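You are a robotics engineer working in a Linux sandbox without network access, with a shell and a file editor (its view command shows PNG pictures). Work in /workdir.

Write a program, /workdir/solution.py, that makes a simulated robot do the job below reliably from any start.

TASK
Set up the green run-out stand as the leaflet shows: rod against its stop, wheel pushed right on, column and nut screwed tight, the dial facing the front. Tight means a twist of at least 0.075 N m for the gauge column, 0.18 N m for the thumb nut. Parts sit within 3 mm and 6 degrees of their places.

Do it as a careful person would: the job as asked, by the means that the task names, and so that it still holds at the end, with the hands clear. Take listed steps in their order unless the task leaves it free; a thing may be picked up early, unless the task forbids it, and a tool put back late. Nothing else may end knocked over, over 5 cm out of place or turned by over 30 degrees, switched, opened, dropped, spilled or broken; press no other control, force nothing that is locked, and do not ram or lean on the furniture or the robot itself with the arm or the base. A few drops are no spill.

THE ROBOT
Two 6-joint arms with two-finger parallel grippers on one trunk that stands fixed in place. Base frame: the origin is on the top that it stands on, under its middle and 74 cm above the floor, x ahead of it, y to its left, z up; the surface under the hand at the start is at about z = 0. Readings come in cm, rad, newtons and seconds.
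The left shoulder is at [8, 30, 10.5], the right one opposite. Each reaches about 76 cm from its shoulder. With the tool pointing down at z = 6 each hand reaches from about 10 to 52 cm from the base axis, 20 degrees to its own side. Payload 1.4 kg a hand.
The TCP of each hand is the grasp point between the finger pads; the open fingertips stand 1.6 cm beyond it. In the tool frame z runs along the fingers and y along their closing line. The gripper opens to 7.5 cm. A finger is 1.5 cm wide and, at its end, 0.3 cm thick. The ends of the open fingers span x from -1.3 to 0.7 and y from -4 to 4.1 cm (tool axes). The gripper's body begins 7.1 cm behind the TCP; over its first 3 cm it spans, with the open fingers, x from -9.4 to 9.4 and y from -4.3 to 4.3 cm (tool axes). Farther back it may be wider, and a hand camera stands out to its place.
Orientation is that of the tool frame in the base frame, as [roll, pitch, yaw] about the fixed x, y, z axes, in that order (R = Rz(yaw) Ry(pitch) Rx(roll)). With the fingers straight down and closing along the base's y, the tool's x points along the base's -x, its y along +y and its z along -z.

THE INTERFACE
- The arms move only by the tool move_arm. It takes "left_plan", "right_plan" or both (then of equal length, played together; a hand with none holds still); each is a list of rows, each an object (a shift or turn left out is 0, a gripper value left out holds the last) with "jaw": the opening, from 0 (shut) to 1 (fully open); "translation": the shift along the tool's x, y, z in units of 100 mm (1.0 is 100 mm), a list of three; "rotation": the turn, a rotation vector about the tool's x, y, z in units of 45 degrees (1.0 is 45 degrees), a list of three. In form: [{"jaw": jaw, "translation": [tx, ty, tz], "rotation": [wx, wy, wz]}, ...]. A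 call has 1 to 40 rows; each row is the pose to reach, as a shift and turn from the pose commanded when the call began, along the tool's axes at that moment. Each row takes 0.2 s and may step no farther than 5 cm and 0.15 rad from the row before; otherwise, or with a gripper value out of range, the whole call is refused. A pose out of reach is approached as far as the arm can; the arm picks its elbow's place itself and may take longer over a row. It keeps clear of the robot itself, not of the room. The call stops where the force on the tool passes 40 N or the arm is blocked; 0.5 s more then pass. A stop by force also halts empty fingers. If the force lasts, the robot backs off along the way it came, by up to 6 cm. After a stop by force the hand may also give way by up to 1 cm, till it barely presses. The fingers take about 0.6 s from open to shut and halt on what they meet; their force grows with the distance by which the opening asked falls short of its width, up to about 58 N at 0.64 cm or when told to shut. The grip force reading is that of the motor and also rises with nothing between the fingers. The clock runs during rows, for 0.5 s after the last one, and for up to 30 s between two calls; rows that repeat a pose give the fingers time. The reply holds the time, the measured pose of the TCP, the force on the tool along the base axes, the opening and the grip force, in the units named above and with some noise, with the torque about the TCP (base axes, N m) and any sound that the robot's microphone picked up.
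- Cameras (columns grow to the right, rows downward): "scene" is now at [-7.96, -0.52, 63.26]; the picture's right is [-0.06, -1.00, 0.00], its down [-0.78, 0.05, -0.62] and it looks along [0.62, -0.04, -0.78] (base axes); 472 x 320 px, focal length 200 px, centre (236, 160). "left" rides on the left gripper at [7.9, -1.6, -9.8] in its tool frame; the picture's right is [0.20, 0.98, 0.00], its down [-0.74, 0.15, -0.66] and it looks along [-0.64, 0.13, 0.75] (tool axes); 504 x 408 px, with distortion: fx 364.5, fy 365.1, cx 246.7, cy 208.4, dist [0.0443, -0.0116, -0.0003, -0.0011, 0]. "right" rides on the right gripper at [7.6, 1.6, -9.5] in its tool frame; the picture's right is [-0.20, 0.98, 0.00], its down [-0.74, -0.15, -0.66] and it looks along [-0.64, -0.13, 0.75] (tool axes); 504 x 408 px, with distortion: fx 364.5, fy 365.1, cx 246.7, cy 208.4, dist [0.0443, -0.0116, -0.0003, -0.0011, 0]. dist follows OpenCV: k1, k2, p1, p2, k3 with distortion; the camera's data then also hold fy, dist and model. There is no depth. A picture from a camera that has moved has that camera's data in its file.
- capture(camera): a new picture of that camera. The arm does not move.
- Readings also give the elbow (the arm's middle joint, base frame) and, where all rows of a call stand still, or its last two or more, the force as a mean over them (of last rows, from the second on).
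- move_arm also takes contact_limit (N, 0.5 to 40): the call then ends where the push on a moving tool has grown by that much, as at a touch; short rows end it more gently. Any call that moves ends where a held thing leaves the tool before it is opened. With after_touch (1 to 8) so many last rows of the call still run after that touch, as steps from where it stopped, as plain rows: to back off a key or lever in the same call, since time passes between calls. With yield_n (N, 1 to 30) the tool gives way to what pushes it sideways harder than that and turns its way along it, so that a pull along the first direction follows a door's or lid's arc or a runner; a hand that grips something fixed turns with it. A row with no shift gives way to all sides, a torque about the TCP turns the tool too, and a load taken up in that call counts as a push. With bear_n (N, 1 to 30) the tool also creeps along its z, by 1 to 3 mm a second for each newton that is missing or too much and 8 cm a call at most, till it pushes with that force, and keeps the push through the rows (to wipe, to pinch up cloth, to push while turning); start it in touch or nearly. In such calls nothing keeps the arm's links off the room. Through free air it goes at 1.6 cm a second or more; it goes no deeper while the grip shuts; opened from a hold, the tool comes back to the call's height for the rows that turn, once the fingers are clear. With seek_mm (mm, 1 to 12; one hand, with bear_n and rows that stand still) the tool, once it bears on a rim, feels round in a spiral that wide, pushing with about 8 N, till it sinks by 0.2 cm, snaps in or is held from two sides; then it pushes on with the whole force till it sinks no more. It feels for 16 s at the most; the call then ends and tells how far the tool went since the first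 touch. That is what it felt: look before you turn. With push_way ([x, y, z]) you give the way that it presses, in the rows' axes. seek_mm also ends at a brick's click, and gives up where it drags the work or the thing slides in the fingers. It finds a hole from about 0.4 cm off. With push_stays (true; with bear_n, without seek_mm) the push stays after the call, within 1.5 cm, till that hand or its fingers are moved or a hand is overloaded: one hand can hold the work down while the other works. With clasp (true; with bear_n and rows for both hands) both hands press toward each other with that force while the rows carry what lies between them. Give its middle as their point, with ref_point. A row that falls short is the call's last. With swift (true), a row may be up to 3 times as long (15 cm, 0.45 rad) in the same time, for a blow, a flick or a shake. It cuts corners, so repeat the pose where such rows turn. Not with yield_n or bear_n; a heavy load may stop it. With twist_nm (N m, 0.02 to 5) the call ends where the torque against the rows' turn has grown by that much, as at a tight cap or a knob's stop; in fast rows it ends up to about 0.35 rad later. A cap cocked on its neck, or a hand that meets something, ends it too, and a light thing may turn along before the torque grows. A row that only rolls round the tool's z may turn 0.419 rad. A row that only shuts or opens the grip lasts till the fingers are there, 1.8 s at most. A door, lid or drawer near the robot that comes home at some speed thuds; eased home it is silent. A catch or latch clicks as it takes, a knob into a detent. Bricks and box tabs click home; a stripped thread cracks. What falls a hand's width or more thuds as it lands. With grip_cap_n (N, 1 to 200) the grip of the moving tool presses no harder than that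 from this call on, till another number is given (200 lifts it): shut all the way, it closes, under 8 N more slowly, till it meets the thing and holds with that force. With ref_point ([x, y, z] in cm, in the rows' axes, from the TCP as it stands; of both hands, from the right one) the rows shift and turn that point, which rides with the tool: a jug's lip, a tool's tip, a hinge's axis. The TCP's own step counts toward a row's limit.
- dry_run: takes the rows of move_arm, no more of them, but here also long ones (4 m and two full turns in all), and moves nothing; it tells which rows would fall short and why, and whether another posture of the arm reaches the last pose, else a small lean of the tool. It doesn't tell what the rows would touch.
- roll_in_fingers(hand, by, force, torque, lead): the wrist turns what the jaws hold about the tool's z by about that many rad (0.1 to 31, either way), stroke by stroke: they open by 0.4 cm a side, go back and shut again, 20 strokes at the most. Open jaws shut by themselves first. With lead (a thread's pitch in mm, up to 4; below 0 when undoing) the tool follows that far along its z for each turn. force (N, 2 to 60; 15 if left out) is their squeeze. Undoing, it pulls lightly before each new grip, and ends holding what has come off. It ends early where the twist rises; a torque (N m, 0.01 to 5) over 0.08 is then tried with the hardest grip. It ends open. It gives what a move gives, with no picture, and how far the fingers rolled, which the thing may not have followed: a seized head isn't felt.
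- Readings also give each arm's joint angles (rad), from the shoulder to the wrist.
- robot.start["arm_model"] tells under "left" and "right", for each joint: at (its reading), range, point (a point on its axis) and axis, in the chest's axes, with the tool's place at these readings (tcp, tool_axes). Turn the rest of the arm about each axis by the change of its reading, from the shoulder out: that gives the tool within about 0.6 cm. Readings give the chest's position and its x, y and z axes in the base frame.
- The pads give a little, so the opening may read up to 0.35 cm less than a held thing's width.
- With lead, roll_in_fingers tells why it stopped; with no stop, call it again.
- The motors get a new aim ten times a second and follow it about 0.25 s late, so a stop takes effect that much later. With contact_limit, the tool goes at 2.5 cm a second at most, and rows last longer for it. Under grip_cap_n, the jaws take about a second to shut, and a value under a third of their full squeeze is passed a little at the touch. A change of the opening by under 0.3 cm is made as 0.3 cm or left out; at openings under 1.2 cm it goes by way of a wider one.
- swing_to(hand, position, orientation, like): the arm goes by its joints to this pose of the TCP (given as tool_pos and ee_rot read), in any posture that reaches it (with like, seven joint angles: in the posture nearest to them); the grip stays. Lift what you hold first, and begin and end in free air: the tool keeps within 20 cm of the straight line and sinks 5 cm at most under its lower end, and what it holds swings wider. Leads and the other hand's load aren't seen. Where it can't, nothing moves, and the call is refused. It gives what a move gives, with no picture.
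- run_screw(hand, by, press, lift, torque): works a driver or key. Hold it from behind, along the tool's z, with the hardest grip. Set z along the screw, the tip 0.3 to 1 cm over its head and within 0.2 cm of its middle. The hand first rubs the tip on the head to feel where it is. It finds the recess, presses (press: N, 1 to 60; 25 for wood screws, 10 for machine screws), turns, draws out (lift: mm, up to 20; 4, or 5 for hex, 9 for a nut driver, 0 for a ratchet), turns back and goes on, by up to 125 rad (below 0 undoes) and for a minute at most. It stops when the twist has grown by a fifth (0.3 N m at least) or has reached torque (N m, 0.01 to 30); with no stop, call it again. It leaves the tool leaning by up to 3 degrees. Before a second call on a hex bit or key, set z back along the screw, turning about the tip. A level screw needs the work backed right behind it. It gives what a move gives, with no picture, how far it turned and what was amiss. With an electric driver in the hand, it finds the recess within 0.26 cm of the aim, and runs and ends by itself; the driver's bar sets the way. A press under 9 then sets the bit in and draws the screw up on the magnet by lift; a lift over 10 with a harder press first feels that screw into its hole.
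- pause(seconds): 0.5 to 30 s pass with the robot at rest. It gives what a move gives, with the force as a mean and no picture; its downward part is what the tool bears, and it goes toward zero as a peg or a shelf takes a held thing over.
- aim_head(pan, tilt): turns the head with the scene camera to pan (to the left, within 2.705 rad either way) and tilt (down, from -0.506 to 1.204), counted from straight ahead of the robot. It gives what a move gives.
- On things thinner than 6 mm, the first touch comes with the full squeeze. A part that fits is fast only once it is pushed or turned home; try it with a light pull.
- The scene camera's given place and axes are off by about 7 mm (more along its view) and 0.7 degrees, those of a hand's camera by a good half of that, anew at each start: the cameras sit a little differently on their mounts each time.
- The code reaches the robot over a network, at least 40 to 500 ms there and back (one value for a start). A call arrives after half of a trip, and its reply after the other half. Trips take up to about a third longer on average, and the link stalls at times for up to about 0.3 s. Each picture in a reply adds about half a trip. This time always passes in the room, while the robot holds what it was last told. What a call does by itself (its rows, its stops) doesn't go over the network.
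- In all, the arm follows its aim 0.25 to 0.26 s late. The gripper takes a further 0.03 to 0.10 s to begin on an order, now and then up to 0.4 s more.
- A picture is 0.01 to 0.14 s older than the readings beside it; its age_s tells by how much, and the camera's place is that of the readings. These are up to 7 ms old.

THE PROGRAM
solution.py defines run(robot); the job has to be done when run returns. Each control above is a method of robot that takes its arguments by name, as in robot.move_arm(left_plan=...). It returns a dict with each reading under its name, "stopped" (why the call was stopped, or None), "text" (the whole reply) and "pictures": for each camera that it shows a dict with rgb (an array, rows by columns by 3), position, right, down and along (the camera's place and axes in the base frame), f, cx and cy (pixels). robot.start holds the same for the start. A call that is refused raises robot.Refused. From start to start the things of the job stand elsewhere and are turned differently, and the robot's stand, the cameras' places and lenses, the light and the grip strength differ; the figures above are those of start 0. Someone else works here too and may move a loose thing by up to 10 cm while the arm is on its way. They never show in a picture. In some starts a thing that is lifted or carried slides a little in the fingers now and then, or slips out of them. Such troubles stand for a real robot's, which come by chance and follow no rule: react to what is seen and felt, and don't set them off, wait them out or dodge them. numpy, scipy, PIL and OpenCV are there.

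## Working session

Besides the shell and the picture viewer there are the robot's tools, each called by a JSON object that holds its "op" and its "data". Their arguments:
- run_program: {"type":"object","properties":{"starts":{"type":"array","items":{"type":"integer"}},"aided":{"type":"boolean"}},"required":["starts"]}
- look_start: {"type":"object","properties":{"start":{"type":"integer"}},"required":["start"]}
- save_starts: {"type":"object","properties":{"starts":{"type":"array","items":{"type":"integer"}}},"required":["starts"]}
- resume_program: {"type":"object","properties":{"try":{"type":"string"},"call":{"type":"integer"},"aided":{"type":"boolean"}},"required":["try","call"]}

Start 0 reads:
time: 0.0
left_tool_pos: [39.46, 29.76, 10.51]
left_ee_rot: [-3.14, -0.033, -3.14]
left_ft_force: [-0.4, -0.5, -0.3]
left_torque: [-0.02, 0.03, -0.01]
left_grip_width: 7.5
left_gripper_force: 0.1
left_joint angles: [0.005, 0.447, 0.0, 1.361, 1.367, 1.569, 0.007]
left_elbow: [19.4, 29.91, 34.29]
right_tool_pos: [39.79, -29.71, 12.07]
right_ee_rot: [3.14, -0.025, 3.141]
right_ft_force: [-1.0, 0.1, -0.5]
right_torque: [0.0, 0.0, 0.02]
right_grip_width: 7.5
right_gripper_force: 0.0
right_joint angles: [0.007, 0.456, 0.0, 1.286, 1.426, 1.569, 0.007]
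right_elbow: [19.61, -29.9, 34.2]
chest position: [-0.01, 0.01, 10.52]
chest axes: [[1.0, 0.0, 0.0], [0.0, 1.0, 0.0], [0.0, 0.0, 1.0]]
head pan, tilt: [-0.065, 0.901]
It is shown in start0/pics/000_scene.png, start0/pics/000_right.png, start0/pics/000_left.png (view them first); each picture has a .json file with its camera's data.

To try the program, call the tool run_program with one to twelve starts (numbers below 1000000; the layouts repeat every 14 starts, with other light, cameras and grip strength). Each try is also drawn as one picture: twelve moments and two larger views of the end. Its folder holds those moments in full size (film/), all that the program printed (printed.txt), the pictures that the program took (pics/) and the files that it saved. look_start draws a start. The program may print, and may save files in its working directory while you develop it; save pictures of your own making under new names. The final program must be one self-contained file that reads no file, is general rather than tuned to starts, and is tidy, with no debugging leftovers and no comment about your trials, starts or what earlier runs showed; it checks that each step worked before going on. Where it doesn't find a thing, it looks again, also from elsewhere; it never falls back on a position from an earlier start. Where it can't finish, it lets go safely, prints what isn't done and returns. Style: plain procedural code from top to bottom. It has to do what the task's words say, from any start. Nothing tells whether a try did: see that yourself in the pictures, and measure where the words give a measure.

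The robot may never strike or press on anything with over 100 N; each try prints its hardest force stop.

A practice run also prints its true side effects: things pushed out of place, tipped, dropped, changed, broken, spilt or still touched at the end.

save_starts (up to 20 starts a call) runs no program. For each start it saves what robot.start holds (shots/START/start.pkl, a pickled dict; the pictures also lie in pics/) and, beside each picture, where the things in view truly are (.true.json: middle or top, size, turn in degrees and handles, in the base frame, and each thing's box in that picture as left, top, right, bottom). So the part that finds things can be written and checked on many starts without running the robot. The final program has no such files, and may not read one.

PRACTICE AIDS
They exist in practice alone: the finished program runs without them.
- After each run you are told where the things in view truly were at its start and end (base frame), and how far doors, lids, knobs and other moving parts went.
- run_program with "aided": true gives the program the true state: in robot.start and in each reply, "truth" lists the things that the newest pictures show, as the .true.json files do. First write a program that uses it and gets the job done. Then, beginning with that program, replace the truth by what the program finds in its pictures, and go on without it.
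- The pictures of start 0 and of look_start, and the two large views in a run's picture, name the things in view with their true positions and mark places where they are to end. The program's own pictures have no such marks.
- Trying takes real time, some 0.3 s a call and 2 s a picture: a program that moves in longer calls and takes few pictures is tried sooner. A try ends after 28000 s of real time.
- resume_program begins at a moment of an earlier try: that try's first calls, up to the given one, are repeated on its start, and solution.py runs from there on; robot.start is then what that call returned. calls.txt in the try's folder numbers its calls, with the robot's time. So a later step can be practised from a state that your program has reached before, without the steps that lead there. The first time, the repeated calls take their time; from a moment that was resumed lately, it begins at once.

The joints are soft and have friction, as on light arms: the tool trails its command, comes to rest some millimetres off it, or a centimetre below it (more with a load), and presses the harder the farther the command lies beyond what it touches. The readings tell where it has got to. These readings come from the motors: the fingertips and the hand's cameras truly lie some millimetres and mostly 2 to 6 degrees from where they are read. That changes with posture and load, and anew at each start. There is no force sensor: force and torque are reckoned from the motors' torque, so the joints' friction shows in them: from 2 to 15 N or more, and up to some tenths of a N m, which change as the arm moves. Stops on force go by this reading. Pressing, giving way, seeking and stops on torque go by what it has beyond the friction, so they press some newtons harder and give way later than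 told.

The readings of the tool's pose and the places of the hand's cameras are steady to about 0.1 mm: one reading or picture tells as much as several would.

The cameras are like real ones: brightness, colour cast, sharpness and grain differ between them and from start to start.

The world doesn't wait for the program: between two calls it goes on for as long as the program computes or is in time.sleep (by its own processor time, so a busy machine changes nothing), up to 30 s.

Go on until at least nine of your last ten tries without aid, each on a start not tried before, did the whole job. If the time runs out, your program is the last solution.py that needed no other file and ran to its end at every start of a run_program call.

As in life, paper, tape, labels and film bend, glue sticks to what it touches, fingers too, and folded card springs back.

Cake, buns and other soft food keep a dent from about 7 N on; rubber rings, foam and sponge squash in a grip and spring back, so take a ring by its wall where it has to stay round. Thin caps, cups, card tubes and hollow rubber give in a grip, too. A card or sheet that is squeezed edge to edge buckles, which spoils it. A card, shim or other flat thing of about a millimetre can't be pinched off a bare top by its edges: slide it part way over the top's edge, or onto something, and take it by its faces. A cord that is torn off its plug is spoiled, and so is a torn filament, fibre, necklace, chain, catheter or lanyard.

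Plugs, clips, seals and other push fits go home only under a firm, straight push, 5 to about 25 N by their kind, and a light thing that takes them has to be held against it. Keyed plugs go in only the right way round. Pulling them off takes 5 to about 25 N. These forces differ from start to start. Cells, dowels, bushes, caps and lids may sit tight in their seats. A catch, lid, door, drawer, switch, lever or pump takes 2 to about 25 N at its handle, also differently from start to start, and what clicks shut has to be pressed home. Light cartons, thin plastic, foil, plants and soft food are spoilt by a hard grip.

```bash
cd /workdir; ls -laR . | head -50; cat start0/pics/*.json; nproc; free -g; python3 -c "import cv2, scipy, numpy; print(cv2.__version__, scipy.__version__, numpy.__version__)"; pip list 2>/dev/null
```

```text
.:
total 16
drwxr-xr-x  4 agent agent 4096 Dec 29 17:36 .
drwxr-xr-x 22 root  root  4096 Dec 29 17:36 ..
drwxr-xr-x  2 agent agent 4096 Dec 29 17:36 pics
drwxr-xr-x  3 agent agent 4096 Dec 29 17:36 start0

./pics:
total 8
drwxr-xr-x 2 agent agent 4096 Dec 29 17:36 .
drwxr-xr-x 4 agent agent 4096 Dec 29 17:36 ..

./start0:
total 12
drwxr-xr-x 3 agent agent 4096 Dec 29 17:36 .
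drwxr-xr-x 4 agent agent 4096 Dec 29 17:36 ..
drwxr-xr-x 2 agent agent 4096 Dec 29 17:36 pics

./start0/pics:
total 780
drwxr-xr-x 2 agent agent   4096 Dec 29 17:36 .
drwxr-xr-x 3 agent agent   4096 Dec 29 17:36 ..
-rw-r--r-- 1 agent agent    272 Jan  1  1970 000_left.json
-rw-r--r-- 1 agent agent 234253 Jan  1  1970 000_left.png
-rw-r--r-- 1 agent agent    278 Jan  1  1970 000_right.json
-rw-r--r-- 1 agent agent 286598 Jan  1  1970 000_right.png
-rw-r--r-- 1 agent agent    196 Jan  1  1970 000_scene.json
-rw-r--r-- 1 agent agent 250621 Jan  1  1970 000_scene.png
{"position": [31.86, 28.22, 20.6], "right": [-0.2031, 0.9792, 0.006], "down": [0.7589, 0.1535, 0.6329], "along": [0.6188, 0.133, -0.7742], "f": 364.5, "cx": 246.7, "cy": 208.4, "fy": 365.1, "dist": [0.0443, -0.0116, -0.0003, -0.0011, 0], "model": "radial", "age_s": 0.051}{"position": [32.29, -28.22, 21.67], "right": [0.2045, 0.9788, -0.0027], "down": [0.7536, -0.1556, 0.6388], "along": [0.6248, -0.1326, -0.7694], "f": 364.5, "cx": 246.7, "cy": 208.4, "fy": 365.1, "dist": [0.0443, -0.0116, -0.0003, -0.0011, 0], "model": "radial", "age_s": 0.036}{"position": [-7.96, -0.52, 63.26], "right": [-0.0649, -0.9979, 0.0], "down": [-0.7825, 0.0509, -0.6206], "along": [0.6193, -0.0403, -0.7841], "f": 199.6, "cx": 236.0, "cy": 160.0, "age_s": 0.047}2
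               total        used        free      shared  buff/cache   available
Mem:               3           0           3           0           0           3
Swap:              0           0           0
4.12.0 1.16.1 2.3.5
```

View /workdir/start0/pics/000_scene.png

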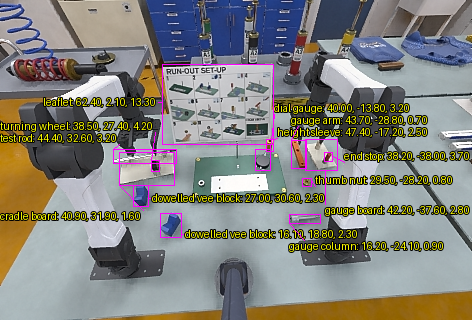

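View /workdir/start0/pics/000_right.png

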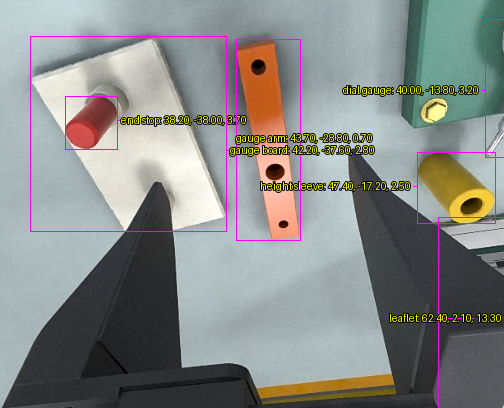

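View /workdir/start0/pics/000_left.png

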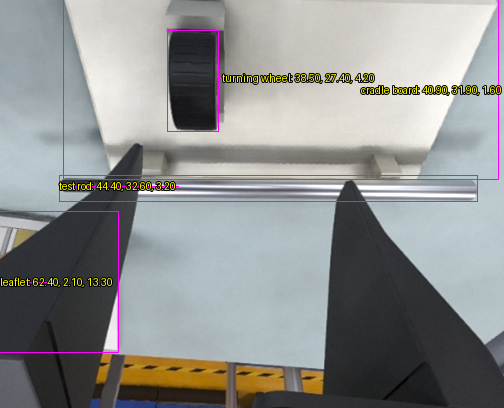

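{"op": "save_starts", "data": {"starts": [0,1,2,3,4,5,6,7,8,9,10,11,12,13]}}

```text
shots/0: start.pkl, pics/000_scene.true.json, pics/000_right.true.json, pics/000_left.true.json
shots/1: start.pkl, pics/000_scene.true.json, pics/000_right.true.json, pics/000_left.true.json
shots/2: start.pkl, pics/000_scene.true.json, pics/000_right.true.json, pics/000_left.true.json
shots/3: start.pkl, pics/000_scene.true.json, pics/000_right.true.json, pics/000_left.true.json
shots/4: start.pkl, pics/000_scene.true.json, pics/000_right.true.json, pics/000_left.true.json
shots/5: start.pkl, pics/000_scene.true.json, pics/000_right.true.json, pics/000_left.true.json
shots/6: start.pkl, pics/000_scene.true.json, pics/000_right.true.json, pics/000_left.true.json
shots/7: start.pkl, pics/000_scene.true.json, pics/000_right.true.json, pics/000_left.true.json
shots/8: start.pkl, pics/000_scene.true.json, pics/000_right.true.json, pics/000_left.true.json
shots/9: start.pkl, pics/000_scene.true.json, pics/000_right.true.json, pics/000_left.true.json
shots/10: start.pkl, pics/000_scene.true.json, pics/000_right.true.json, pics/000_left.true.json
shots/11: start.pkl, pics/000_scene.true.json, pics/000_right.true.json, pics/000_left.true.json
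shots/12: start.pkl, pics/000_scene.true.json, pics/000_right.true.json, pics/000_left.true.json
shots/13: start.pkl, pics/000_scene.true.json, pics/000_right.true.json, pics/000_left.true.json
```

{"op": "look_start", "data": {"start": 1}}

```text
time: 0.0
left_tool_pos: [39.41, 29.66, 11.41]
left_ee_rot: [-3.138, -0.035, 3.14]
left_ft_force: [-0.4, 0.0, 0.2]
left_torque: [0.0, 0.0, 0.02]
left_grip_width: 7.49
left_gripper_force: 0.1
left_joint angles: [0.007, 0.449, 0.0, 1.323, 1.405, 1.567, 0.005]
left_elbow: [19.5, 29.89, 34.3]
right_tool_pos: [39.8, -29.74, 12.01]
right_ee_rot: [3.14, -0.029, 3.14]
right_ft_force: [-0.3, -0.2, -0.6]
right_torque: [0.03, 0.0, 0.0]
right_grip_width: 7.49
right_gripper_force: 0.1
right_joint angles: [0.005, 0.461, 0.0, 1.281, 1.429, 1.569, 0.007]
right_elbow: [19.69, -29.91, 34.2]
chest position: [-0.01, 0.0, 10.49]
chest axes: [[1.0, 0.0, 0.0], [0.0, 1.0, 0.0], [0.0, 0.0, 1.0]]
head pan, tilt: [0.087, 1.093]
pictures: runs/002_start1/pics/000_scene.png, runs/002_start1/pics/000_right.png, runs/002_start1/pics/000_left.png
```

```bash
cd /workdir; ls -R shots/0 runs; cat shots/0/pics/000_scene.true.json; echo; python3 -c "
import pickle
d=pickle.load(open('shots/0/start.pkl','rb'))
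for k,v in d.items():
    if k=='pictures':
        for c,p in v.items(): print(c,{kk:(vv if kk!='rgb' else vv.shape) for kk,vv in p.items()})
    else: print(k,repr(v))
"
```

```text
runs:
002_start1

runs/002_start1:
pics

runs/002_start1/pics:
000_left.json
000_left.png
000_right.json
000_right.png
000_scene.json
000_scene.png

shots/0:
pics
start.pkl

shots/0/pics:
000_left.json
000_left.png
000_left.true.json
000_right.json
000_right.png
000_right.true.json
000_scene.json
000_scene.png
000_scene.true.json
{"time_s": 0.0, "things": [{"name": "dowelled vee block", "centre": [16.1, 18.8, 2.3], "size": [2.6, 5.6, 4.6], "yaw": 64.0, "tilt": 0, "foot_top_z": [0.0, 4.6], "box": [160, 213, 181, 237]}, {"name": "dowelled vee block", "centre": [27.0, 30.6, 2.3], "size": [2.6, 5.6, 4.6], "yaw": 95.0, "tilt": 0, "foot_top_z": [0.0, 4.6], "box": [133, 185, 148, 206]}, {"name": "end stop", "centre": [38.2, -38.0, 3.7], "size": [1.6, 1.6, 5.1], "yaw": -84.0, "tilt": 0, "foot_top_z": [1.1, 6.2], "box": [324, 152, 332, 161]}, {"name": "test rod", "centre": [44.4, 32.6, 3.2], "size": [24.0, 1.2, 1.3], "yaw": -79.0, "tilt": 0, "foot_top_z": [2.6, 3.8], "box": [113, 149, 176, 163]}, {"name": "turning wheel", "centre": [38.5, 27.4, 4.2], "size": [1.8, 4.0, 4.0], "yaw": -79.0, "tilt": 0, "foot_top_z": [2.2, 6.2], "box": [151, 160, 159, 171]}, {"name": "height sleeve", "centre": [47.4, -17.2, 2.5], "size": [2.6, 2.6, 5.0], "yaw": -88.0, "tilt": 0, "foot_top_z": [0.0, 5.0], "box": [266, 139, 273, 151]}, {"name": "gauge arm", "centre": [43.7, -28.8, 0.7], "size": [2.2, 14.1, 1.4], "yaw": -90.0, "tilt": 0, "foot_top_z": [0.0, 1.4], "box": [291, 140, 306, 168]}, {"name": "dial gauge", "centre": [40.0, -13.8, 3.2], "size": [5.2, 2.0, 10.9], "yaw": -112.0, "tilt": 90, "foot_top_z": [2.2, 4.2],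 "box": [255, 149, 270, 170]}, {"name": "gauge column", "centre": [16.2, -24.1, 0.9], "size": [2.6, 2.6, 10.2], "yaw": -147.0, "tilt": 96, "foot_top_z": [-1.2, 3.0], "box": [289, 214, 320, 223]}, {"name": "thumb nut", "centre": [29.5, -28.2, 0.8], "size": [2.8, 2.8, 1.6], "yaw": 48.0, "tilt": 0, "foot_top_z": [0.0, 1.6], "box": [302, 178, 311, 186]}, {"name": "cradle board", "centre": [40.9, 31.9, 1.6], "size": [20.0, 12.0, 3.3], "yaw": -79.0, "tilt": 0, "foot_top_z": [0.0, 3.3], "box": [119, 152, 174, 185]}, {"name": "gauge board", "centre": [42.2, -37.6, 2.8], "size": [8.0, 13.0, 5.6], "yaw": -84.0, "tilt": 0, "foot_top_z": [0.0, 5.6], "box": [305, 139, 337, 170]}, {"name": "leaflet", "centre": [62.4, 2.1, 13.3], "size": [42.0, 19.3, 26.5], "yaw": -90.0, "tilt": 0, "foot_top_z": [0.0, 26.5], "box": [162, 64, 273, 144]}]}
stopped None
text 'time: 0.0\nleft_tool_pos: [39.46, 29.76, 10.51]\nleft_ee_rot: [-3.14, -0.033, -3.14]\nleft_ft_force: [-0.4, -0.5, -0.3]\nleft_torque: [-0.02, 0.03, -0.01]\nleft_grip_width: 7.5\nleft_gripper_force: 0.1\nleft_joint angles: [0.005, 0.447, 0.0, 1.361, 1.367, 1.569, 0.007]\nleft_elbow: [19.4, 29.91, 34.29]\nright_tool_pos: [39.79, -29.71, 12.07]\nright_ee_rot: [3.14, -0.025, 3.141]\nright_ft_force: [-1.0, 0.1, -0.5]\nright_torque: [0.0, 0.0, 0.02]\nright_grip_width: 7.5\nright_gripper_force: 0.0\nright_joint angles: [0.007, 0.456, 0.0, 1.286, 1.426, 1.569, 0.007]\nright_elbow: [19.61, -29.9, 34.2]\nchest position: [-0.01, 0.01, 10.52]\nchest axes: [[1.0, 0.0, 0.0], [0.0, 1.0, 0.0], [0.0, 0.0, 1.0]]\nhead pan, tilt: [-0.065, 0.901]'
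time 0.0
left_tool_pos [39.46, 29.76, 10.51]
left_ee_rot [-3.14, -0.033, -3.14]
left_ft_force [-0.4, -0.5, -0.3]
left_torque [-0.02, 0.03, -0.01]
left_grip_width 7.5
left_gripper_force 0.1
left_joint angles [0.005, 0.447, 0.0, 1.361, 1.367, 1.569, 0.007]
left_elbow [19.4, 29.91, 34.29]
right_tool_pos [39.79, -29.71, 12.07]
right_ee_rot [3.14, -0.025, 3.141]
right_ft_force [-1.0, 0.1, -0.5]
right_torque [0.0, 0.0, 0.02]
right_grip_width 7.5
right_gripper_force 0.0
right_joint angles [0.007, 0.456, 0.0, 1.286, 1.426, 1.569, 0.007]
right_elbow [19.61, -29.9, 34.2]
chest position [-0.01, 0.01, 10.52]
chest axes [[1.0, 0.0, 0.0], [0.0, 1.0, 0.0], [0.0, 0.0, 1.0]]
head pan, tilt [-0.065, 0.901]
scene {'position': array([-7.96, -0.52, 63.26]), 'right': array([-0.0649, -0.9979,  0.    ]), 'down': array([-0.7825,  0.0509, -0.6206]), 'along': array([ 0.6193, -0.0403, -0.7841]), 'f': 199.6, 'cx': 236.0, 'cy': 160.0, 'age_s': 0.047, 'rgb': (320, 472, 3)}
right {'position': array([ 32.29, -28.22,  21.67]), 'right': array([ 0.2045,  0.9788, -0.0027]), 'down': array([ 0.7536, -0.1556,  0.6388]), 'along': array([ 0.6248, -0.1326, -0.7694]), 'f': 364.5, 'cx': 246.7, 'cy': 208.4, 'fy': 365.1, 'dist': array([ 0.0443, -0.0116, -0.0003, -0.0011,  0.    ]), 'model': 'radial', 'age_s': 0.036, 'rgb': (408, 504, 3)}
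left {'position': array([31.86, 28.22, 20.6 ]), 'right': array([-0.2031,  0.9792,  0.006 ]), 'down': array([0.7589, 0.1535, 0.6329]), 'along': array([ 0.6188,  0.133 , -0.7742]), 'f': 364.5, 'cx': 246.7, 'cy': 208.4, 'fy': 365.1, 'dist': array([ 0.0443, -0.0116, -0.0003, -0.0011,  0.    ]), 'model': 'radial', 'age_s': 0.051, 'rgb': (408, 504, 3)}
arm_model {'left': {'at': [0.00576, 0.4468, 0.0, 1.36066, 1.36677, 1.56957, 0.00698], 'range': [[-2.58309, 3.01942], [-1.53589, 2.05949], [0.0, 0.0], [0.03491, 3.05433], [-1.53589, 1.53589], [0.03491, 3.10669], [-2.05949, 2.05949]], 'point': [[6.0, 30.0, -4.09], [8.0, 29.99, 0.0], [8.0, 29.99, 0.0], [19.41, 29.92, 23.81], [44.63, 29.78, 23.9], [48.34, 29.76, 16.38], [44.27, 29.78, 12.98]], 'axis': [[0.0, 0.0, -1.0], [0.0058, 1.0, 0.0], [0.0, 0.0, 0.0], [0.0058, 1.0, 0.0], [0.0058, 1.0, 0.0], [0.9995, -0.0058, -0.0325], [0.0325, 0.001, 0.9995]], 'slides': [False, False, False, False, False, False, False], 'tcp': [39.45, 29.76, 0.03], 'tool_axes': [[-0.9995, -0.0012, 0.0325], [-0.0012, 1.0, -0.0009], [-0.0325, -0.001, -0.9995]]}, 'right': {'at': [0.00646, 0.45518, 0.0, 1.28578, 1.42506, 1.5687, 0.00716], 'range': [[-2.58309, 3.01942], [-1.53589, 2.05949], [0.0, 0.0], [0.03491, 3.05433], [-1.53589, 1.53589], [0.03491, 3.10669], [-2.05949, 2.05949]], 'point': [[6.0, -30.0, -4.09], [8.0, -29.98, 0.0], [8.0, -29.98, 0.0], [19.6, -29.91, 23.72], [44.77, -29.75, 25.48], [48.53, -29.73, 17.99], [44.5, -29.74, 14.56]], 'axis': [[0.0, 0.0, 1.0], [-0.0064, 1.0, 0.0], [0.0, 0.0, 0.0], [-0.0064, 1.0, 0.0], [-0.0064, 1.0, 0.0], [-0.9997, -0.0064, 0.0243], [-0.0243, 0.002, -0.9997]], 'slides': [False, False, False, False, False, False, False], 'tcp': [39.78, -29.72, 1.57], 'tool_axes': [[-0.9997, 0.0008, 0.0243], [0.0008, 1.0, 0.002], [-0.0243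, 0.002, -0.9997]]}}
```

View /workdir/runs/002_start1/pics/000_scene.png

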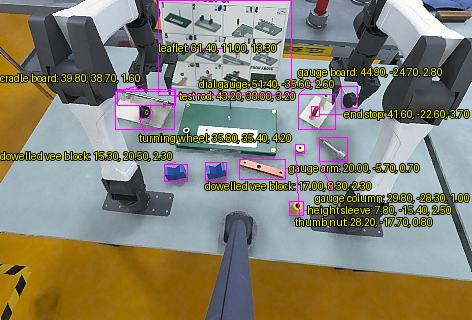

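```bash
cd /workdir; mkdir -p tmp; cat > tmp/mont.py <<'E'
import pickle,cv2,numpy as np
ims=[]
for s in range(14):
    d=pickle.load(open(f'shots/{s}/start.pkl','rb'))
    im=d['pictures']['scene']['rgb'][:,:,::-1].copy()
    im=cv2.resize(im,None,fx=2,fy=2,interpolation=cv2.INTER_CUBIC)
    cv2.putText(im,str(s),(5,25),0,1,(0,0,255),2)
    ims.append(im)
    print(s,d['head pan, tilt'],d['pictures']['scene']['position'],d['pictures']['scene']['f'],d['left_tool_pos'],d['right_tool_pos'],d['chest position'],d['pictures']['left']['f'],d['pictures']['right']['f'])
ims+= [ims[0]*0]*2
for k in range(4):
    cv2.imwrite(f'tmp/m{k}.png',np.vstack([np.hstack(ims[4*k:4*k+2]),np.hstack(ims[4*k+2:4*k+4])]))
E
python3 tmp/mont.py; python3 - <<'E'
import json
for s in range(14):
    t=json.load(open(f'/workdir/shots/{s}/pics/000_scene.true.json'))
    print(s)
    for x in t['things']: print('   ',x['name'],x['centre'],x['size'],x['yaw'],x['tilt'],x['foot_top_z'], {k:v for k,v in x.items() if k not in('name','centre','size','yaw','tilt','foot_top_z','box')} or '')
E
```

```text
0 [-0.065, 0.901] [-7.96 -0.52 63.26] 199.6 [39.46, 29.76, 10.51] [39.79, -29.71, 12.07] [-0.01, 0.01, 10.52] 364.5 364.5
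1 [0.087, 1.093] [-9.28  0.58 61.84] 218.2 [39.41, 29.66, 11.41] [39.8, -29.74, 12.01] [-0.01, 0.0, 10.49] 364.5 364.5
2 [0.267, 1.016] [-8.97  1.93 62.37] 209.2 [39.92, 29.66, 13.1] [39.92, -29.77, 12.76] [-0.0, 0.0, 10.49] 364.5 364.5
3 [-0.086, 1.049] [-8.97 -0.6  62.14] 205.3 [39.81, 29.74, 11.11] [39.81, -29.74, 11.92] [-0.01, -0.0, 10.5] 364.5 364.5
0
    dowelled vee block [16.1, 18.8, 2.3] [2.6, 5.6, 4.6] 64.0 0 [0.0, 4.6] 
    dowelled vee block [27.0, 30.6, 2.3] [2.6, 5.6, 4.6] 95.0 0 [0.0, 4.6] 
    end stop [38.2, -38.0, 3.7] [1.6, 1.6, 5.1] -84.0 0 [1.1, 6.2] 
    test rod [44.4, 32.6, 3.2] [24.0, 1.2, 1.3] -79.0 0 [2.6, 3.8] 
    turning wheel [38.5, 27.4, 4.2] [1.8, 4.0, 4.0] -79.0 0 [2.2, 6.2] 
    height sleeve [47.4, -17.2, 2.5] [2.6, 2.6, 5.0] -88.0 0 [0.0, 5.0] 
    gauge arm [43.7, -28.8, 0.7] [2.2, 14.1, 1.4] -90.0 0 [0.0, 1.4] 
    dial gauge [40.0, -13.8, 3.2] [5.2, 2.0, 10.9] -112.0 90 [2.2, 4.2] 
    gauge column [16.2, -24.1, 0.9] [2.6, 2.6, 10.2] -147.0 96 [-1.2, 3.0] 
    thumb nut [29.5, -28.2, 0.8] [2.8, 2.8, 1.6] 48.0 0 [0.0, 1.6] 
    cradle board [40.9, 31.9, 1.6] [20.0, 12.0, 3.3] -79.0 0 [0.0, 3.3] 
    gauge board [42.2, -37.6, 2.8] [8.0, 13.0, 5.6] -84.0 0 [0.0, 5.6] 
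    leaflet [62.4, 2.1, 13.3] [42.0, 19.3, 26.5] -90.0 0 [0.0, 26.5] 
1
    dowelled vee block [17.0, 8.3, 2.3] [2.6, 5.6, 4.6] 19.0 0 [0.0, 4.6] 
    dowelled vee block [15.3, 20.5, 2.3] [2.6, 5.6, 4.6] 17.0 0 [0.0, 4.6] 
    end stop [41.6, -22.6, 3.7] [1.6, 1.6, 5.1] -122.0 0 [1.1, 6.2] 
    test rod [43.2, 38.0, 3.2] [24.0, 1.2, 1.3] -101.0 0 [2.6, 3.8] 
    turning wheel [35.8, 35.4, 4.2] [1.8, 4.0, 4.0] -101.0 0 [2.2, 6.2] 
    height sleeve [7.8, -15.4, 2.5] [2.6, 2.6, 5.0] 155.0 0 [0.0, 5.0] 
    gauge arm [20.0, -5.7, 0.7] [2.2, 14.1, 1.4] -12.0 0 [0.0, 1.4] 
    dial gauge [51.4, -35.6, 2.6] [5.2, 2.0, 10.9] 23.0 90 [0.0, 5.2] 
    gauge column [29.8, -28.3, 1.0] [2.6, 2.6, 10.2] 42.0 97 [-0.9, 2.8] 
    thumb nut [28.2, -17.7, 0.8] [2.8, 2.8, 1.6] -93.0 0 [0.0, 1.6] 
    gauge board [44.9, -24.7, 2.8] [8.0, 13.0, 5.6] -122.0 0 [0.0, 5.6] 
    cradle board [39.8, 38.7, 1.6] [20.0, 12.0, 3.3] -101.0 0 [0.0, 3.3] 
    leaflet [61.4, 11.0, 13.3] [42.0, 19.3, 26.5] -89.0 0 [0.0, 26.5] 
2
    dowelled vee block [54.0, 42.7, 2.3] [2.6, 5.6, 4.6] 150.0 0 [0.0, 4.6] 
    dowelled vee block [15.8, 49.3, 2.3] [2.6, 5.6, 4.6] 4.0 0 [0.0, 4.6] 
    end stop [29.2, -22.0, 3.7] [1.6, 1.6, 5.1] -86.0 0 [1.1, 6.2] 
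    test rod [39.3, 44.8, 3.2] [24.0, 1.2, 1.3] -83.0 0 [2.6, 3.8] 
    turning wheel [33.2, 40.0, 4.2] [1.8, 4.0, 4.0] -83.0 0 [2.2, 6.2] 
    height sleeve [31.0, -30.1, 2.5] [2.6, 2.6, 5.0] -89.0 0 [0.0, 5.0] 
    gauge arm [43.1, -0.8, 0.7] [2.2, 14.1, 1.4] -1.0 0 [0.0, 1.4] 
    dial gauge [37.8, -12.3, 1.0] [5.2, 2.0, 10.9] -136.0 90 [0.0, 2.0] 
    gauge column [12.0, -6.7, 0.9] [2.6, 2.6, 10.2] 172.0 96 [-1.2, 3.0] 
    thumb nut [22.3, -15.1, 0.8] [2.8, 2.8, 1.6] -105.0 0 [0.0, 1.6] 
    gauge board [33.2, -21.7, 2.8] [8.0, 13.0, 5.6] -86.0 0 [0.0, 5.6] 
    cradle board [35.9, 44.4, 1.6] [20.0, 12.0, 3.3] -83.0 0 [0.0, 3.3] 
    leaflet [56.9, 10.6, 13.3] [42.0, 19.3, 26.5] -90.0 0 [0.0, 26.5] 
3
    dowelled vee block [13.5, 11.9, 2.3] [2.6, 5.6, 4.6] 40.0 0 [0.0, 4.6] 
    dowelled vee block [14.9, 20.2, 2.3] [2.6, 5.6, 4.6] -67.0 0 [0.0, 4.6] 
    end stop [44.4, -34.4, 3.6] [1.6, 1.6, 5.1] -121.0 0 [1.0, 6.1] 
    test rod [41.0, 27.9, 3.2] [24.0, 1.2, 1.3] -72.0 0 [2.6, 3.8] 
    turning wheel [35.9, 22.0, 4.2] [1.8, 4.0, 4.0] -72.0 0 [2.2, 6.2] 
    height sleeve [41.2, -41.9, 2.5] [2.6, 2.6, 5.0] 176.0 0 [0.0, 5.0] 
    gauge arm [12.2, -10.2, 0.7] [2.2, 14.1, 1.4] -139.0 0 [0.0, 1.4] 
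    dial gauge [47.8, -6.7, 1.4] [5.2, 2.0, 10.9] 111.0 77 [-1.0, 3.8] 
    gauge column [18.7, -34.5, 0.9] [2.6, 2.6, 10.2] -140.0 96 [-1.2, 3.0] 
    thumb nut [19.7, -19.5, 0.8] [2.8, 2.8, 1.6] -73.0 0 [0.0, 1.6] 
    cradle board [37.7, 26.8, 1.6] [20.0, 12.0, 3.3] -72.0 0 [0.0, 3.3] 
    gauge board [46.5, -32.3, 2.8] [8.0, 13.0, 5.6] -75.0 0 [0.0, 5.6] 
    leaflet [62.7, -3.5, 13.3] [42.0, 19.3, 26.5] -89.0 0 [0.0, 26.5] 
4
    test rod [47.4, 11.9, 3.2] [24.0, 1.2, 1.3] -101.0 0 [2.6, 3.8] 
    leaflet [56.4, -28.6, 13.3] [42.0, 19.3, 26.5] -88.0 0 [0.0, 26.5] 
    cradle board [44.0, 12.5, 1.6] [20.0, 12.0, 3.3] -101.0 0 [0.0, 3.3] 
5
    end stop [45.1, -21.8, 3.6] [1.6, 1.6, 5.1] 141.0 0 [1.0, 6.1] 
    test rod [40.9, 47.1, 3.2] [24.0, 1.2, 1.3] -115.0 0 [2.6, 3.8] 
    gauge board [47.1, -22.9, 2.8] [8.0, 13.0, 5.6] -104.0 0 [0.0, 5.6] 
    cradle board [37.7, 48.5, 1.6] [20.0, 12.0, 3.3] -115.0 0 [0.0, 3.3] 
    leaflet [60.0, 5.8, 13.3] [42.0, 19.3, 26.5] -93.0 0 [0.0, 26.5] 
6
    dowelled vee block [19.0, 14.9, 2.3] [2.6, 5.6, 4.6] 166.0 0 [0.0, 4.6] 
    dowelled vee block [29.3, 41.5, 2.3] [2.6, 5.6, 4.6] -22.0 0 [0.0, 4.6] 
    end stop [28.1, -39.1, 3.7] [1.6, 1.6, 5.1] -89.0 0 [1.1, 6.2] 
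    test rod [41.6, 25.5, 3.2] [24.0, 1.2, 1.3] -96.0 0 [2.6, 3.8] 
    turning wheel [34.6, 22.2, 4.2] [1.8, 4.0, 4.0] -96.0 0 [2.2, 6.2] 
    height sleeve [38.3, -27.4, 2.5] [2.6, 2.6, 5.0] 89.0 0 [0.0, 5.0] 
    gauge arm [48.3, 9.5, 0.7] [2.2, 14.1, 1.4] -4.0 0 [0.0, 1.4] 
    dial gauge [46.2, -31.6, 1.0] [5.2, 2.0, 10.9] 153.0 90 [0.0, 2.0] 
    gauge column [20.7, -20.0, 5.1] [2.6, 2.6, 10.2] -110.0 0 [0.0, 10.2] 
    thumb nut [24.5, -28.8, 0.8] [2.8, 2.8, 1.6] -33.0 0 [0.0, 1.6] 
    cradle board [38.2, 25.8, 1.6] [20.0, 12.0, 3.3] -96.0 0 [0.0, 3.3] 
    gauge board [32.1, -39.1, 2.8] [8.0, 13.0, 5.6] -89.0 0 [0.0, 5.6] 
    leaflet [62.2, -5.6, 13.3] [42.0, 19.3, 26.5] -90.0 0 [0.0, 26.5] 
7
    dowelled vee block [47.6, 9.9, 2.3] [2.6, 5.6, 4.6] -155.0 0 [0.0, 4.6] 
    dowelled vee block [14.5, 0.5, 2.3] [2.6, 5.6, 4.6] 64.0 0 [0.0, 4.6] 
    end stop [36.1, -34.3, 3.7] [1.6, 1.6, 5.1] -80.0 0 [1.1, 6.2] 
    test rod [32.2, 32.5, 3.2] [24.0, 1.2, 1.3] -78.0 0 [2.6, 3.8] 
    turning wheel [26.5, 27.1, 4.2] [1.8, 4.0, 4.0] -78.0 0 [2.2, 6.2] 
    height sleeve [29.5, -31.0, 2.5] [2.6, 2.6, 5.0] -172.0 0 [0.0, 5.0] 
    gauge arm [41.1, -20.3, 0.7] [2.2, 14.1, 1.4] -81.0 0 [0.0, 1.4] 
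    dial gauge [37.3, -19.6, 2.4] [5.2, 2.0, 10.9] 58.0 104 [-0.6, 5.4] 
    gauge column [14.2, -23.0, 0.9] [2.6, 2.6, 10.2] -137.0 96 [-1.2, 3.0] 
    thumb nut [19.9, -7.2, 0.8] [2.8, 2.8, 1.6] 99.0 0 [0.0, 1.6] 
    gauge board [40.1, -33.7, 2.8] [8.0, 13.0, 5.6] -80.0 0 [0.0, 5.6] 
    cradle board [28.8, 31.7, 1.6] [20.0, 12.0, 3.3] -78.0 0 [0.0, 3.3] 
    leaflet [62.2, 1.4, 13.3] [42.0, 19.3, 26.5] -90.0 0 [0.0, 26.5] 
8
    dowelled vee block [6.5, 10.1, 2.3] [2.6, 5.6, 4.6] -65.0 0 [0.0, 4.6] 
    dowelled vee block [16.6, 32.5, 2.3] [2.6, 5.6, 4.6] 101.0 0 [0.0, 4.6] 
    end stop [28.4, -34.1, 3.7] [1.6, 1.6, 5.1] -96.0 0 [1.1, 6.2] 
    test rod [46.9, 38.5, 3.2] [24.0, 1.2, 1.3] -74.0 0 [2.6, 3.8] 
    turning wheel [41.6, 32.8, 4.2] [1.8, 4.0, 4.0] -74.0 0 [2.2, 6.2] 
    height sleeve [43.8, -29.8, 2.5] [2.6, 2.6, 5.0] -85.0 0 [0.0, 5.0] 
    gauge arm [37.4, -18.2, 0.7] [2.2, 14.1, 1.4] -88.0 0 [0.0, 1.4] 
    dial gauge [45.7, -18.5, 2.1] [5.2, 2.0, 10.9] 142.0 100 [-0.4, 4.6] 
    gauge column [27.6, -26.5, 5.1] [2.6, 2.6, 10.2] -114.0 0 [0.0, 10.2] 
    thumb nut [15.5, -14.5, 0.8] [2.8, 2.8, 1.6] -52.0 0 [0.0, 1.6] 
    cradle board [43.6, 37.5, 1.6] [20.0, 12.0, 3.3] -74.0 0 [0.0, 3.3] 
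    gauge board [32.4, -34.5, 2.8] [8.0, 13.0, 5.6] -96.0 0 [0.0, 5.6] 
    leaflet [60.3, -4.2, 13.3] [42.0, 19.3, 26.5] -93.0 0 [0.0, 26.5] 
9
    dowelled vee block [47.2, -1.1, 2.3] [2.6, 5.6, 4.6] -164.0 0 [0.0, 4.6] 
    dowelled vee block [22.4, 39.3, 2.3] [2.6, 5.6, 4.6] -158.0 0 [0.0, 4.6] 
    end stop [30.8, -35.8, 3.6] [1.6, 1.6, 5.1] 89.0 0 [1.0, 6.1] 
    test rod [49.6, 31.2, 3.2] [24.0, 1.2, 1.3] -98.0 0 [2.6, 3.8] 
    turning wheel [42.4, 28.2, 4.2] [1.8, 4.0, 4.0] -98.0 0 [2.2, 6.2] 
    height sleeve [46.7, -35.4, 2.5] [2.6, 2.6, 5.0] 180.0 0 [0.0, 5.0] 
    gauge arm [18.6, -2.8, 0.7] [2.2, 14.1, 1.4] -165.0 0 [0.0, 1.4] 
    dial gauge [12.7, -24.8, 2.0] [5.2, 2.0, 10.9] 106.0 70 [-2.3, 6.4] 
    gauge column [18.9, -20.8, 5.1] [2.6, 2.6, 10.2] -73.0 0 [0.0, 10.2] 
    thumb nut [17.0, -14.0, 0.8] [2.8, 2.8, 1.6] -65.0 0 [0.0, 1.6] 
    gauge board [36.7, -36.0, 2.8] [8.0, 13.0, 5.6] -94.0 0 [0.0, 5.6] 
    cradle board [46.2, 31.7, 1.6] [20.0, 12.0, 3.3] -98.0 0 [0.0, 3.3] 
    leaflet [62.7, -4.2, 13.3] [42.0, 19.3, 26.5] -90.0 0 [0.0, 26.5] 
10
    dowelled vee block [25.0, 26.1, 2.3] [2.6, 5.6, 4.6] 174.0 0 [0.0, 4.6] 
    dowelled vee block [14.5, -1.7, 2.3] [2.6, 5.6, 4.6] 33.0 0 [0.0, 4.6] 
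    end stop [32.8, -33.3, 3.7] [1.6, 1.6, 5.1] -75.0 0 [1.1, 6.2] 
    test rod [44.3, 35.5, 3.2] [24.0, 1.2, 1.3] -89.0 0 [2.6, 3.8] 
    turning wheel [37.7, 31.3, 4.2] [1.8, 4.0, 4.0] -89.0 0 [2.2, 6.2] 
    height sleeve [2.7, -17.1, 2.5] [2.6, 2.6, 5.0] -4.0 0 [0.0, 5.0] 
    gauge arm [33.9, -21.0, 0.7] [2.2, 14.1, 1.4] -90.0 0 [0.0, 1.4] 
    dial gauge [32.0, -26.7, 1.9] [5.2, 2.0, 10.9] 7.0 87 [0.6, 3.2] 
    gauge column [16.0, -21.3, 1.0] [2.6, 2.6, 10.2] -135.0 97 [-0.9, 2.8] 
    thumb nut [15.4, -12.3, 0.8] [2.8, 2.8, 1.6] -85.0 0 [0.0, 1.6] 
    gauge board [36.7, -32.2, 2.8] [8.0, 13.0, 5.6] -75.0 0 [0.0, 5.6] 
    cradle board [40.8, 35.4, 1.6] [20.0, 12.0, 3.3] -89.0 0 [0.0, 3.3] 
    leaflet [54.2, -3.8, 13.3] [42.0, 19.3, 26.5] -92.0 0 [0.0, 26.5] 
11
    dowelled vee block [25.4, 37.2, 2.3] [2.6, 5.6, 4.6] 97.0 0 [0.0, 4.6] 
    dowelled vee block [17.7, 17.6, 2.3] [2.6, 5.6, 4.6] 19.0 0 [0.0, 4.6] 
    end stop [35.7, -23.9, 3.6] [1.6, 1.6, 5.1] -139.0 0 [1.0, 6.1] 
    test rod [41.5, 41.9, 3.2] [24.0, 1.2, 1.3] -93.0 0 [2.6, 3.8] 
    turning wheel [34.7, 38.2, 4.2] [1.8, 4.0, 4.0] -93.0 0 [2.2, 6.2] 
    height sleeve [31.1, -37.4, 2.5] [2.6, 2.6, 5.0] -121.0 0 [0.0, 5.0] 
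    gauge arm [49.0, -28.7, 0.7] [2.2, 14.1, 1.4] 3.0 0 [0.0, 1.4] 
    dial gauge [45.0, -22.5, 2.1] [5.2, 2.0, 10.9] -90.0 83 [0.4, 3.8] 
    gauge column [17.0, -20.0, 1.0] [2.6, 2.6, 10.2] -136.0 97 [-0.9, 2.8] 
    thumb nut [18.5, -6.6, 0.8] [2.8, 2.8, 1.6] 111.0 0 [0.0, 1.6] 
    gauge board [38.4, -25.5, 2.8] [8.0, 13.0, 5.6] -90.0 0 [0.0, 5.6] 
    cradle board [38.0, 42.0, 1.6] [20.0, 12.0, 3.3] -93.0 0 [0.0, 3.3] 
    leaflet [62.0, -1.7, 13.3] [42.0, 19.3, 26.5] -90.0 0 [0.0, 26.5] 
12
    dowelled vee block [14.8, 57.6, 2.3] [2.6, 5.6, 4.6] -127.0 0 [0.0, 4.6] 
    dowelled vee block [27.6, 53.7, 2.3] [2.6, 5.6, 4.6] 59.0 0 [0.0, 4.6] 
    end stop [42.5, -5.3, 3.7] [1.6, 1.6, 5.1] -98.0 0 [1.1, 6.2] 
    test rod [42.1, 58.5, 3.2] [24.0, 1.2, 1.3] -89.0 0 [2.6, 3.8] 
    turning wheel [35.5, 54.4, 4.2] [1.8, 4.0, 4.0] -89.0 0 [2.2, 6.2] 
    height sleeve [29.1, 4.9, 2.5] [2.6, 2.6, 5.0] -88.0 0 [0.0, 5.0] 
    gauge arm [14.5, 16.8, 0.7] [2.2, 14.1, 1.4] -152.0 0 [0.0, 1.4] 
    dial gauge [11.6, -3.3, 1.0] [5.2, 2.0, 10.9] -67.0 90 [0.0, 2.0] 
    gauge column [20.4, -0.8, 0.9] [2.6, 2.6, 10.2] -162.0 96 [-1.2, 3.0] 
    thumb nut [38.7, 4.1, 0.8] [2.8, 2.8, 1.6] -75.0 0 [0.0, 1.6] 
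    cradle board [38.6, 58.4, 1.6] [20.0, 12.0, 3.3] -89.0 0 [0.0, 3.3] 
    gauge board [46.5, -5.8, 2.8] [8.0, 13.0, 5.6] -98.0 0 [0.0, 5.6] 
13
    dowelled vee block [60.1, 17.6, 2.3] [2.6, 5.6, 4.6] 2.0 0 [0.0, 4.6] 
    dowelled vee block [9.2, 9.3, 2.3] [2.6, 5.6, 4.6] -61.0 0 [0.0, 4.6] 
    end stop [35.4, -33.0, 3.7] [1.6, 1.6, 5.1] -99.0 0 [1.1, 6.2] 
    test rod [39.8, 31.9, 3.2] [24.0, 1.2, 1.3] -61.0 0 [2.6, 3.8] 
    turning wheel [36.0, 25.2, 4.2] [1.8, 4.0, 4.0] -61.0 0 [2.2, 6.2] 
    gauge arm [9.3, -13.2, 0.7] [2.2, 14.1, 1.4] -44.0 0 [0.0, 1.4] 
    dial gauge [14.1, -31.2, 1.0] [5.2, 2.0, 10.9] -23.0 90 [0.0, 2.0] 
    gauge column [27.3, -33.4, 5.1] [2.6, 2.6, 10.2] -73.0 0 [0.0, 10.2] 
    thumb nut [34.1, -24.9, 0.8] [2.8, 2.8, 1.6] -63.0 0 [0.0, 1.6] 
    gauge board [39.3, -33.6, 2.8] [8.0, 13.0, 5.6] -99.0 0 [0.0, 5.6] 
    cradle board [36.8, 30.2, 1.6] [20.0, 12.0, 3.3] -61.0 0 [0.0, 3.3] 
    leaflet [60.0, -14.8, 13.3] [42.0, 19.3, 26.5] -85.0 0 [0.0, 26.5] Traceback (most recent call last):
  File "/workdir/tmp/mont.py", line 9, in <module>
    print(s,d['head pan, tilt'],d['pictures']['scene']['position'],d['pictures']['scene']['f'],d['left_tool_pos'],d['right_tool_pos'],d['chest position'],d['pictures']['left']['f'],d['pictures']['right']['f'])
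            ~^^^^^^^^^^^^^^^^^^
KeyError: 'head pan, tilt'
```

View /workdir/tmp/m0.png

```text
The path /workdir/tmp/m0.png does not exist. Please provide a valid path.
```

```bash
cd /workdir; cat > tmp/mont.py <<'E'
import pickle,cv2,numpy as np
ims=[]
for s in range(14):
    d=pickle.load(open(f'shots/{s}/start.pkl','rb'))
    im=d['pictures']['scene']['rgb'][:,:,::-1].copy()
    im=cv2.resize(im,None,fx=2,fy=2,interpolation=cv2.INTER_CUBIC)
    cv2.putText(im,str(s),(5,25),0,1,(0,0,255),2)
    ims.append(im)
    print(s,d.get('head pan, tilt'),d['pictures']['scene']['position'],d['pictures']['scene']['f'],d['left_tool_pos'],d['right_tool_pos'],d['chest position'],d['pictures']['left']['f'],d['pictures']['right']['f'])
    if s in(4,5): print(d['text'], list(d))
ims+= [ims[0]*0]*2
for k in range(4):
    cv2.imwrite(f'tmp/m{k}.png',np.vstack([np.hstack(ims[4*k:4*k+2]),np.hstack(ims[4*k+2:4*k+4])]))
E
python3 tmp/mont.py
```

```text
0 [-0.065, 0.901] [-7.96 -0.52 63.26] 199.6 [39.46, 29.76, 10.51] [39.79, -29.71, 12.07] [-0.01, 0.01, 10.52] 364.5 364.5
1 [0.087, 1.093] [-9.28  0.58 61.84] 218.2 [39.41, 29.66, 11.41] [39.8, -29.74, 12.01] [-0.01, 0.0, 10.49] 364.5 364.5
2 [0.267, 1.016] [-8.97  1.93 62.37] 209.2 [39.92, 29.66, 13.1] [39.92, -29.77, 12.76] [-0.0, 0.0, 10.49] 364.5 364.5
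3 [-0.086, 1.049] [-8.97 -0.6  62.14] 205.3 [39.81, 29.74, 11.11] [39.81, -29.74, 11.92] [-0.01, -0.0, 10.5] 364.5 364.5
4 None [-185.93  245.7   142.5 ] 206.6 [39.8, 29.72, 11.37] [39.81, -29.72, 12.02] [0.01, -0.0, 10.51] 364.5 364.5
time: 0.0
left_tool_pos: [39.8, 29.72, 11.37]
left_ee_rot: [-3.14, -0.018, -3.14]
left_ft_force: [-0.2, 0.0, 0.7]
left_torque: [-0.03, 0.02, 0.0]
left_grip_width: 7.5
left_gripper_force: 0.0
left_joint angles: [0.007, 0.447, 0.0, 1.323, 1.389, 1.569, 0.009]
left_elbow: [19.4, 29.9, 34.29]
right_tool_pos: [39.81, -29.72, 12.02]
right_ee_rot: [3.138, -0.028, -3.139]
right_ft_force: [0.3, -0.1, -0.4]
right_torque: [-0.03, -0.02, 0.03]
right_grip_width: 7.5
right_gripper_force: 0.1
right_joint angles: [0.005, 0.461, 0.0, 1.281, 1.428, 1.567, 0.003]
right_elbow: [19.7, -29.91, 34.21]
chest position: [0.01, -0.0, 10.51]
chest axes: [[1.0, 0.0, 0.0], [0.0, 1.0, 0.0], [0.0, 0.0, 1.0]] ['stopped', 'text', 'time', 'left_tool_pos', 'left_ee_rot', 'left_ft_force', 'left_torque', 'left_grip_width', 'left_gripper_force', 'left_joint angles', 'left_elbow', 'right_tool_pos', 'right_ee_rot', 'right_ft_force', 'right_torque', 'right_grip_width', 'right_gripper_force', 'right_joint angles', 'right_elbow', 'chest position', 'chest axes', 'pictures', 'arm_model']
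5 None [-278.15  239.75  158.  ] 204.4 [39.66, 29.69, 11.36] [39.78, -29.75, 12.07] [0.0, -0.0, 10.5] 364.5 364.5
time: 0.0
left_tool_pos: [39.66, 29.69, 11.36]
left_ee_rot: [-3.138, -0.024, -3.142]
left_ft_force: [1.0, -0.5, 0.0]
left_torque: [-0.02, 0.01, 0.02]
left_grip_width: 7.5
left_gripper_force: 0.0
left_joint angles: [0.007, 0.45, 0.0, 1.323, 1.395, 1.567, 0.007]
left_elbow: [19.5, 29.91, 34.3]
right_tool_pos: [39.78, -29.75, 12.07]
right_ee_rot: [3.136, -0.028, -3.131]
right_ft_force: [-0.5, -0.2, -0.6]
right_torque: [0.0, -0.02, 0.01]
right_grip_width: 7.5
right_gripper_force: 0.1
right_joint angles: [0.005, 0.459, 0.0, 1.281, 1.431, 1.566, -0.005]
right_elbow: [19.71, -29.91, 34.22]
chest position: [0.0, -0.0, 10.5]
chest axes: [[1.0, 0.0, 0.0], [0.0, 1.0, 0.0], [0.0, 0.0, 1.0]] ['stopped', 'text', 'time', 'left_tool_pos', 'left_ee_rot', 'left_ft_force', 'left_torque', 'left_grip_width', 'left_gripper_force', 'left_joint angles', 'left_elbow', 'right_tool_pos', 'right_ee_rot', 'right_ft_force', 'right_torque', 'right_grip_width', 'right_gripper_force', 'right_joint angles', 'right_elbow', 'chest position', 'chest axes', 'pictures', 'arm_model']
6 [0.01, 0.986] [-8.5   0.08 62.59] 238.2 [39.69, 29.66, 11.5] [39.72, -29.69, 12.2] [-0.01, 0.0, 10.5] 364.5 364.5
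7 [0.024, 0.934] [-8.15  0.19 63.  ] 194.3 [39.72, 29.76, 10.53] [39.8, -29.71, 12.08] [-0.01, 0.01, 10.49] 364.5 364.5
8 [0.026, 1.08] [-9.16  0.18 61.92] 192.8 [39.68, 29.68, 11.24] [39.85, -29.75, 11.92] [-0.01, -0.02, 10.5] 364.5 364.5
9 [0.178, 0.951] [-8.39  1.38 62.85] 194.2 [39.91, 29.73, 11.85] [39.63, -29.7, 11.2] [0.01, 0.01, 10.5] 364.5 364.5
10 [-0.049, 1.047] [-8.93 -0.34 62.15] 198.9 [39.95, 29.71, 11.95] [39.73, -29.72, 12.22] [0.0, -0.01, 10.5] 364.5 364.5
11 [0.108, 1.096] [-9.19  0.74 61.54] 225.8 [39.82, 29.71, 12.26] [39.9, -29.69, 12.82] [-0.0, 0.0, 10.51] 364.5 364.5
12 [0.51, 0.979] [-9.41  3.68 62.65] 204.3 [18.75, 62.79, 11.59] [39.65, -29.73, 12.41] [-0.0, 0.01, 10.49] 364.5 364.5
13 [0.023, 1.086] [-9.2   0.15 61.88] 199.2 [39.62, 29.68, 11.97] [39.75, -29.73, 10.48] [-0.0, -0.01, 10.49] 364.5 364.5
```

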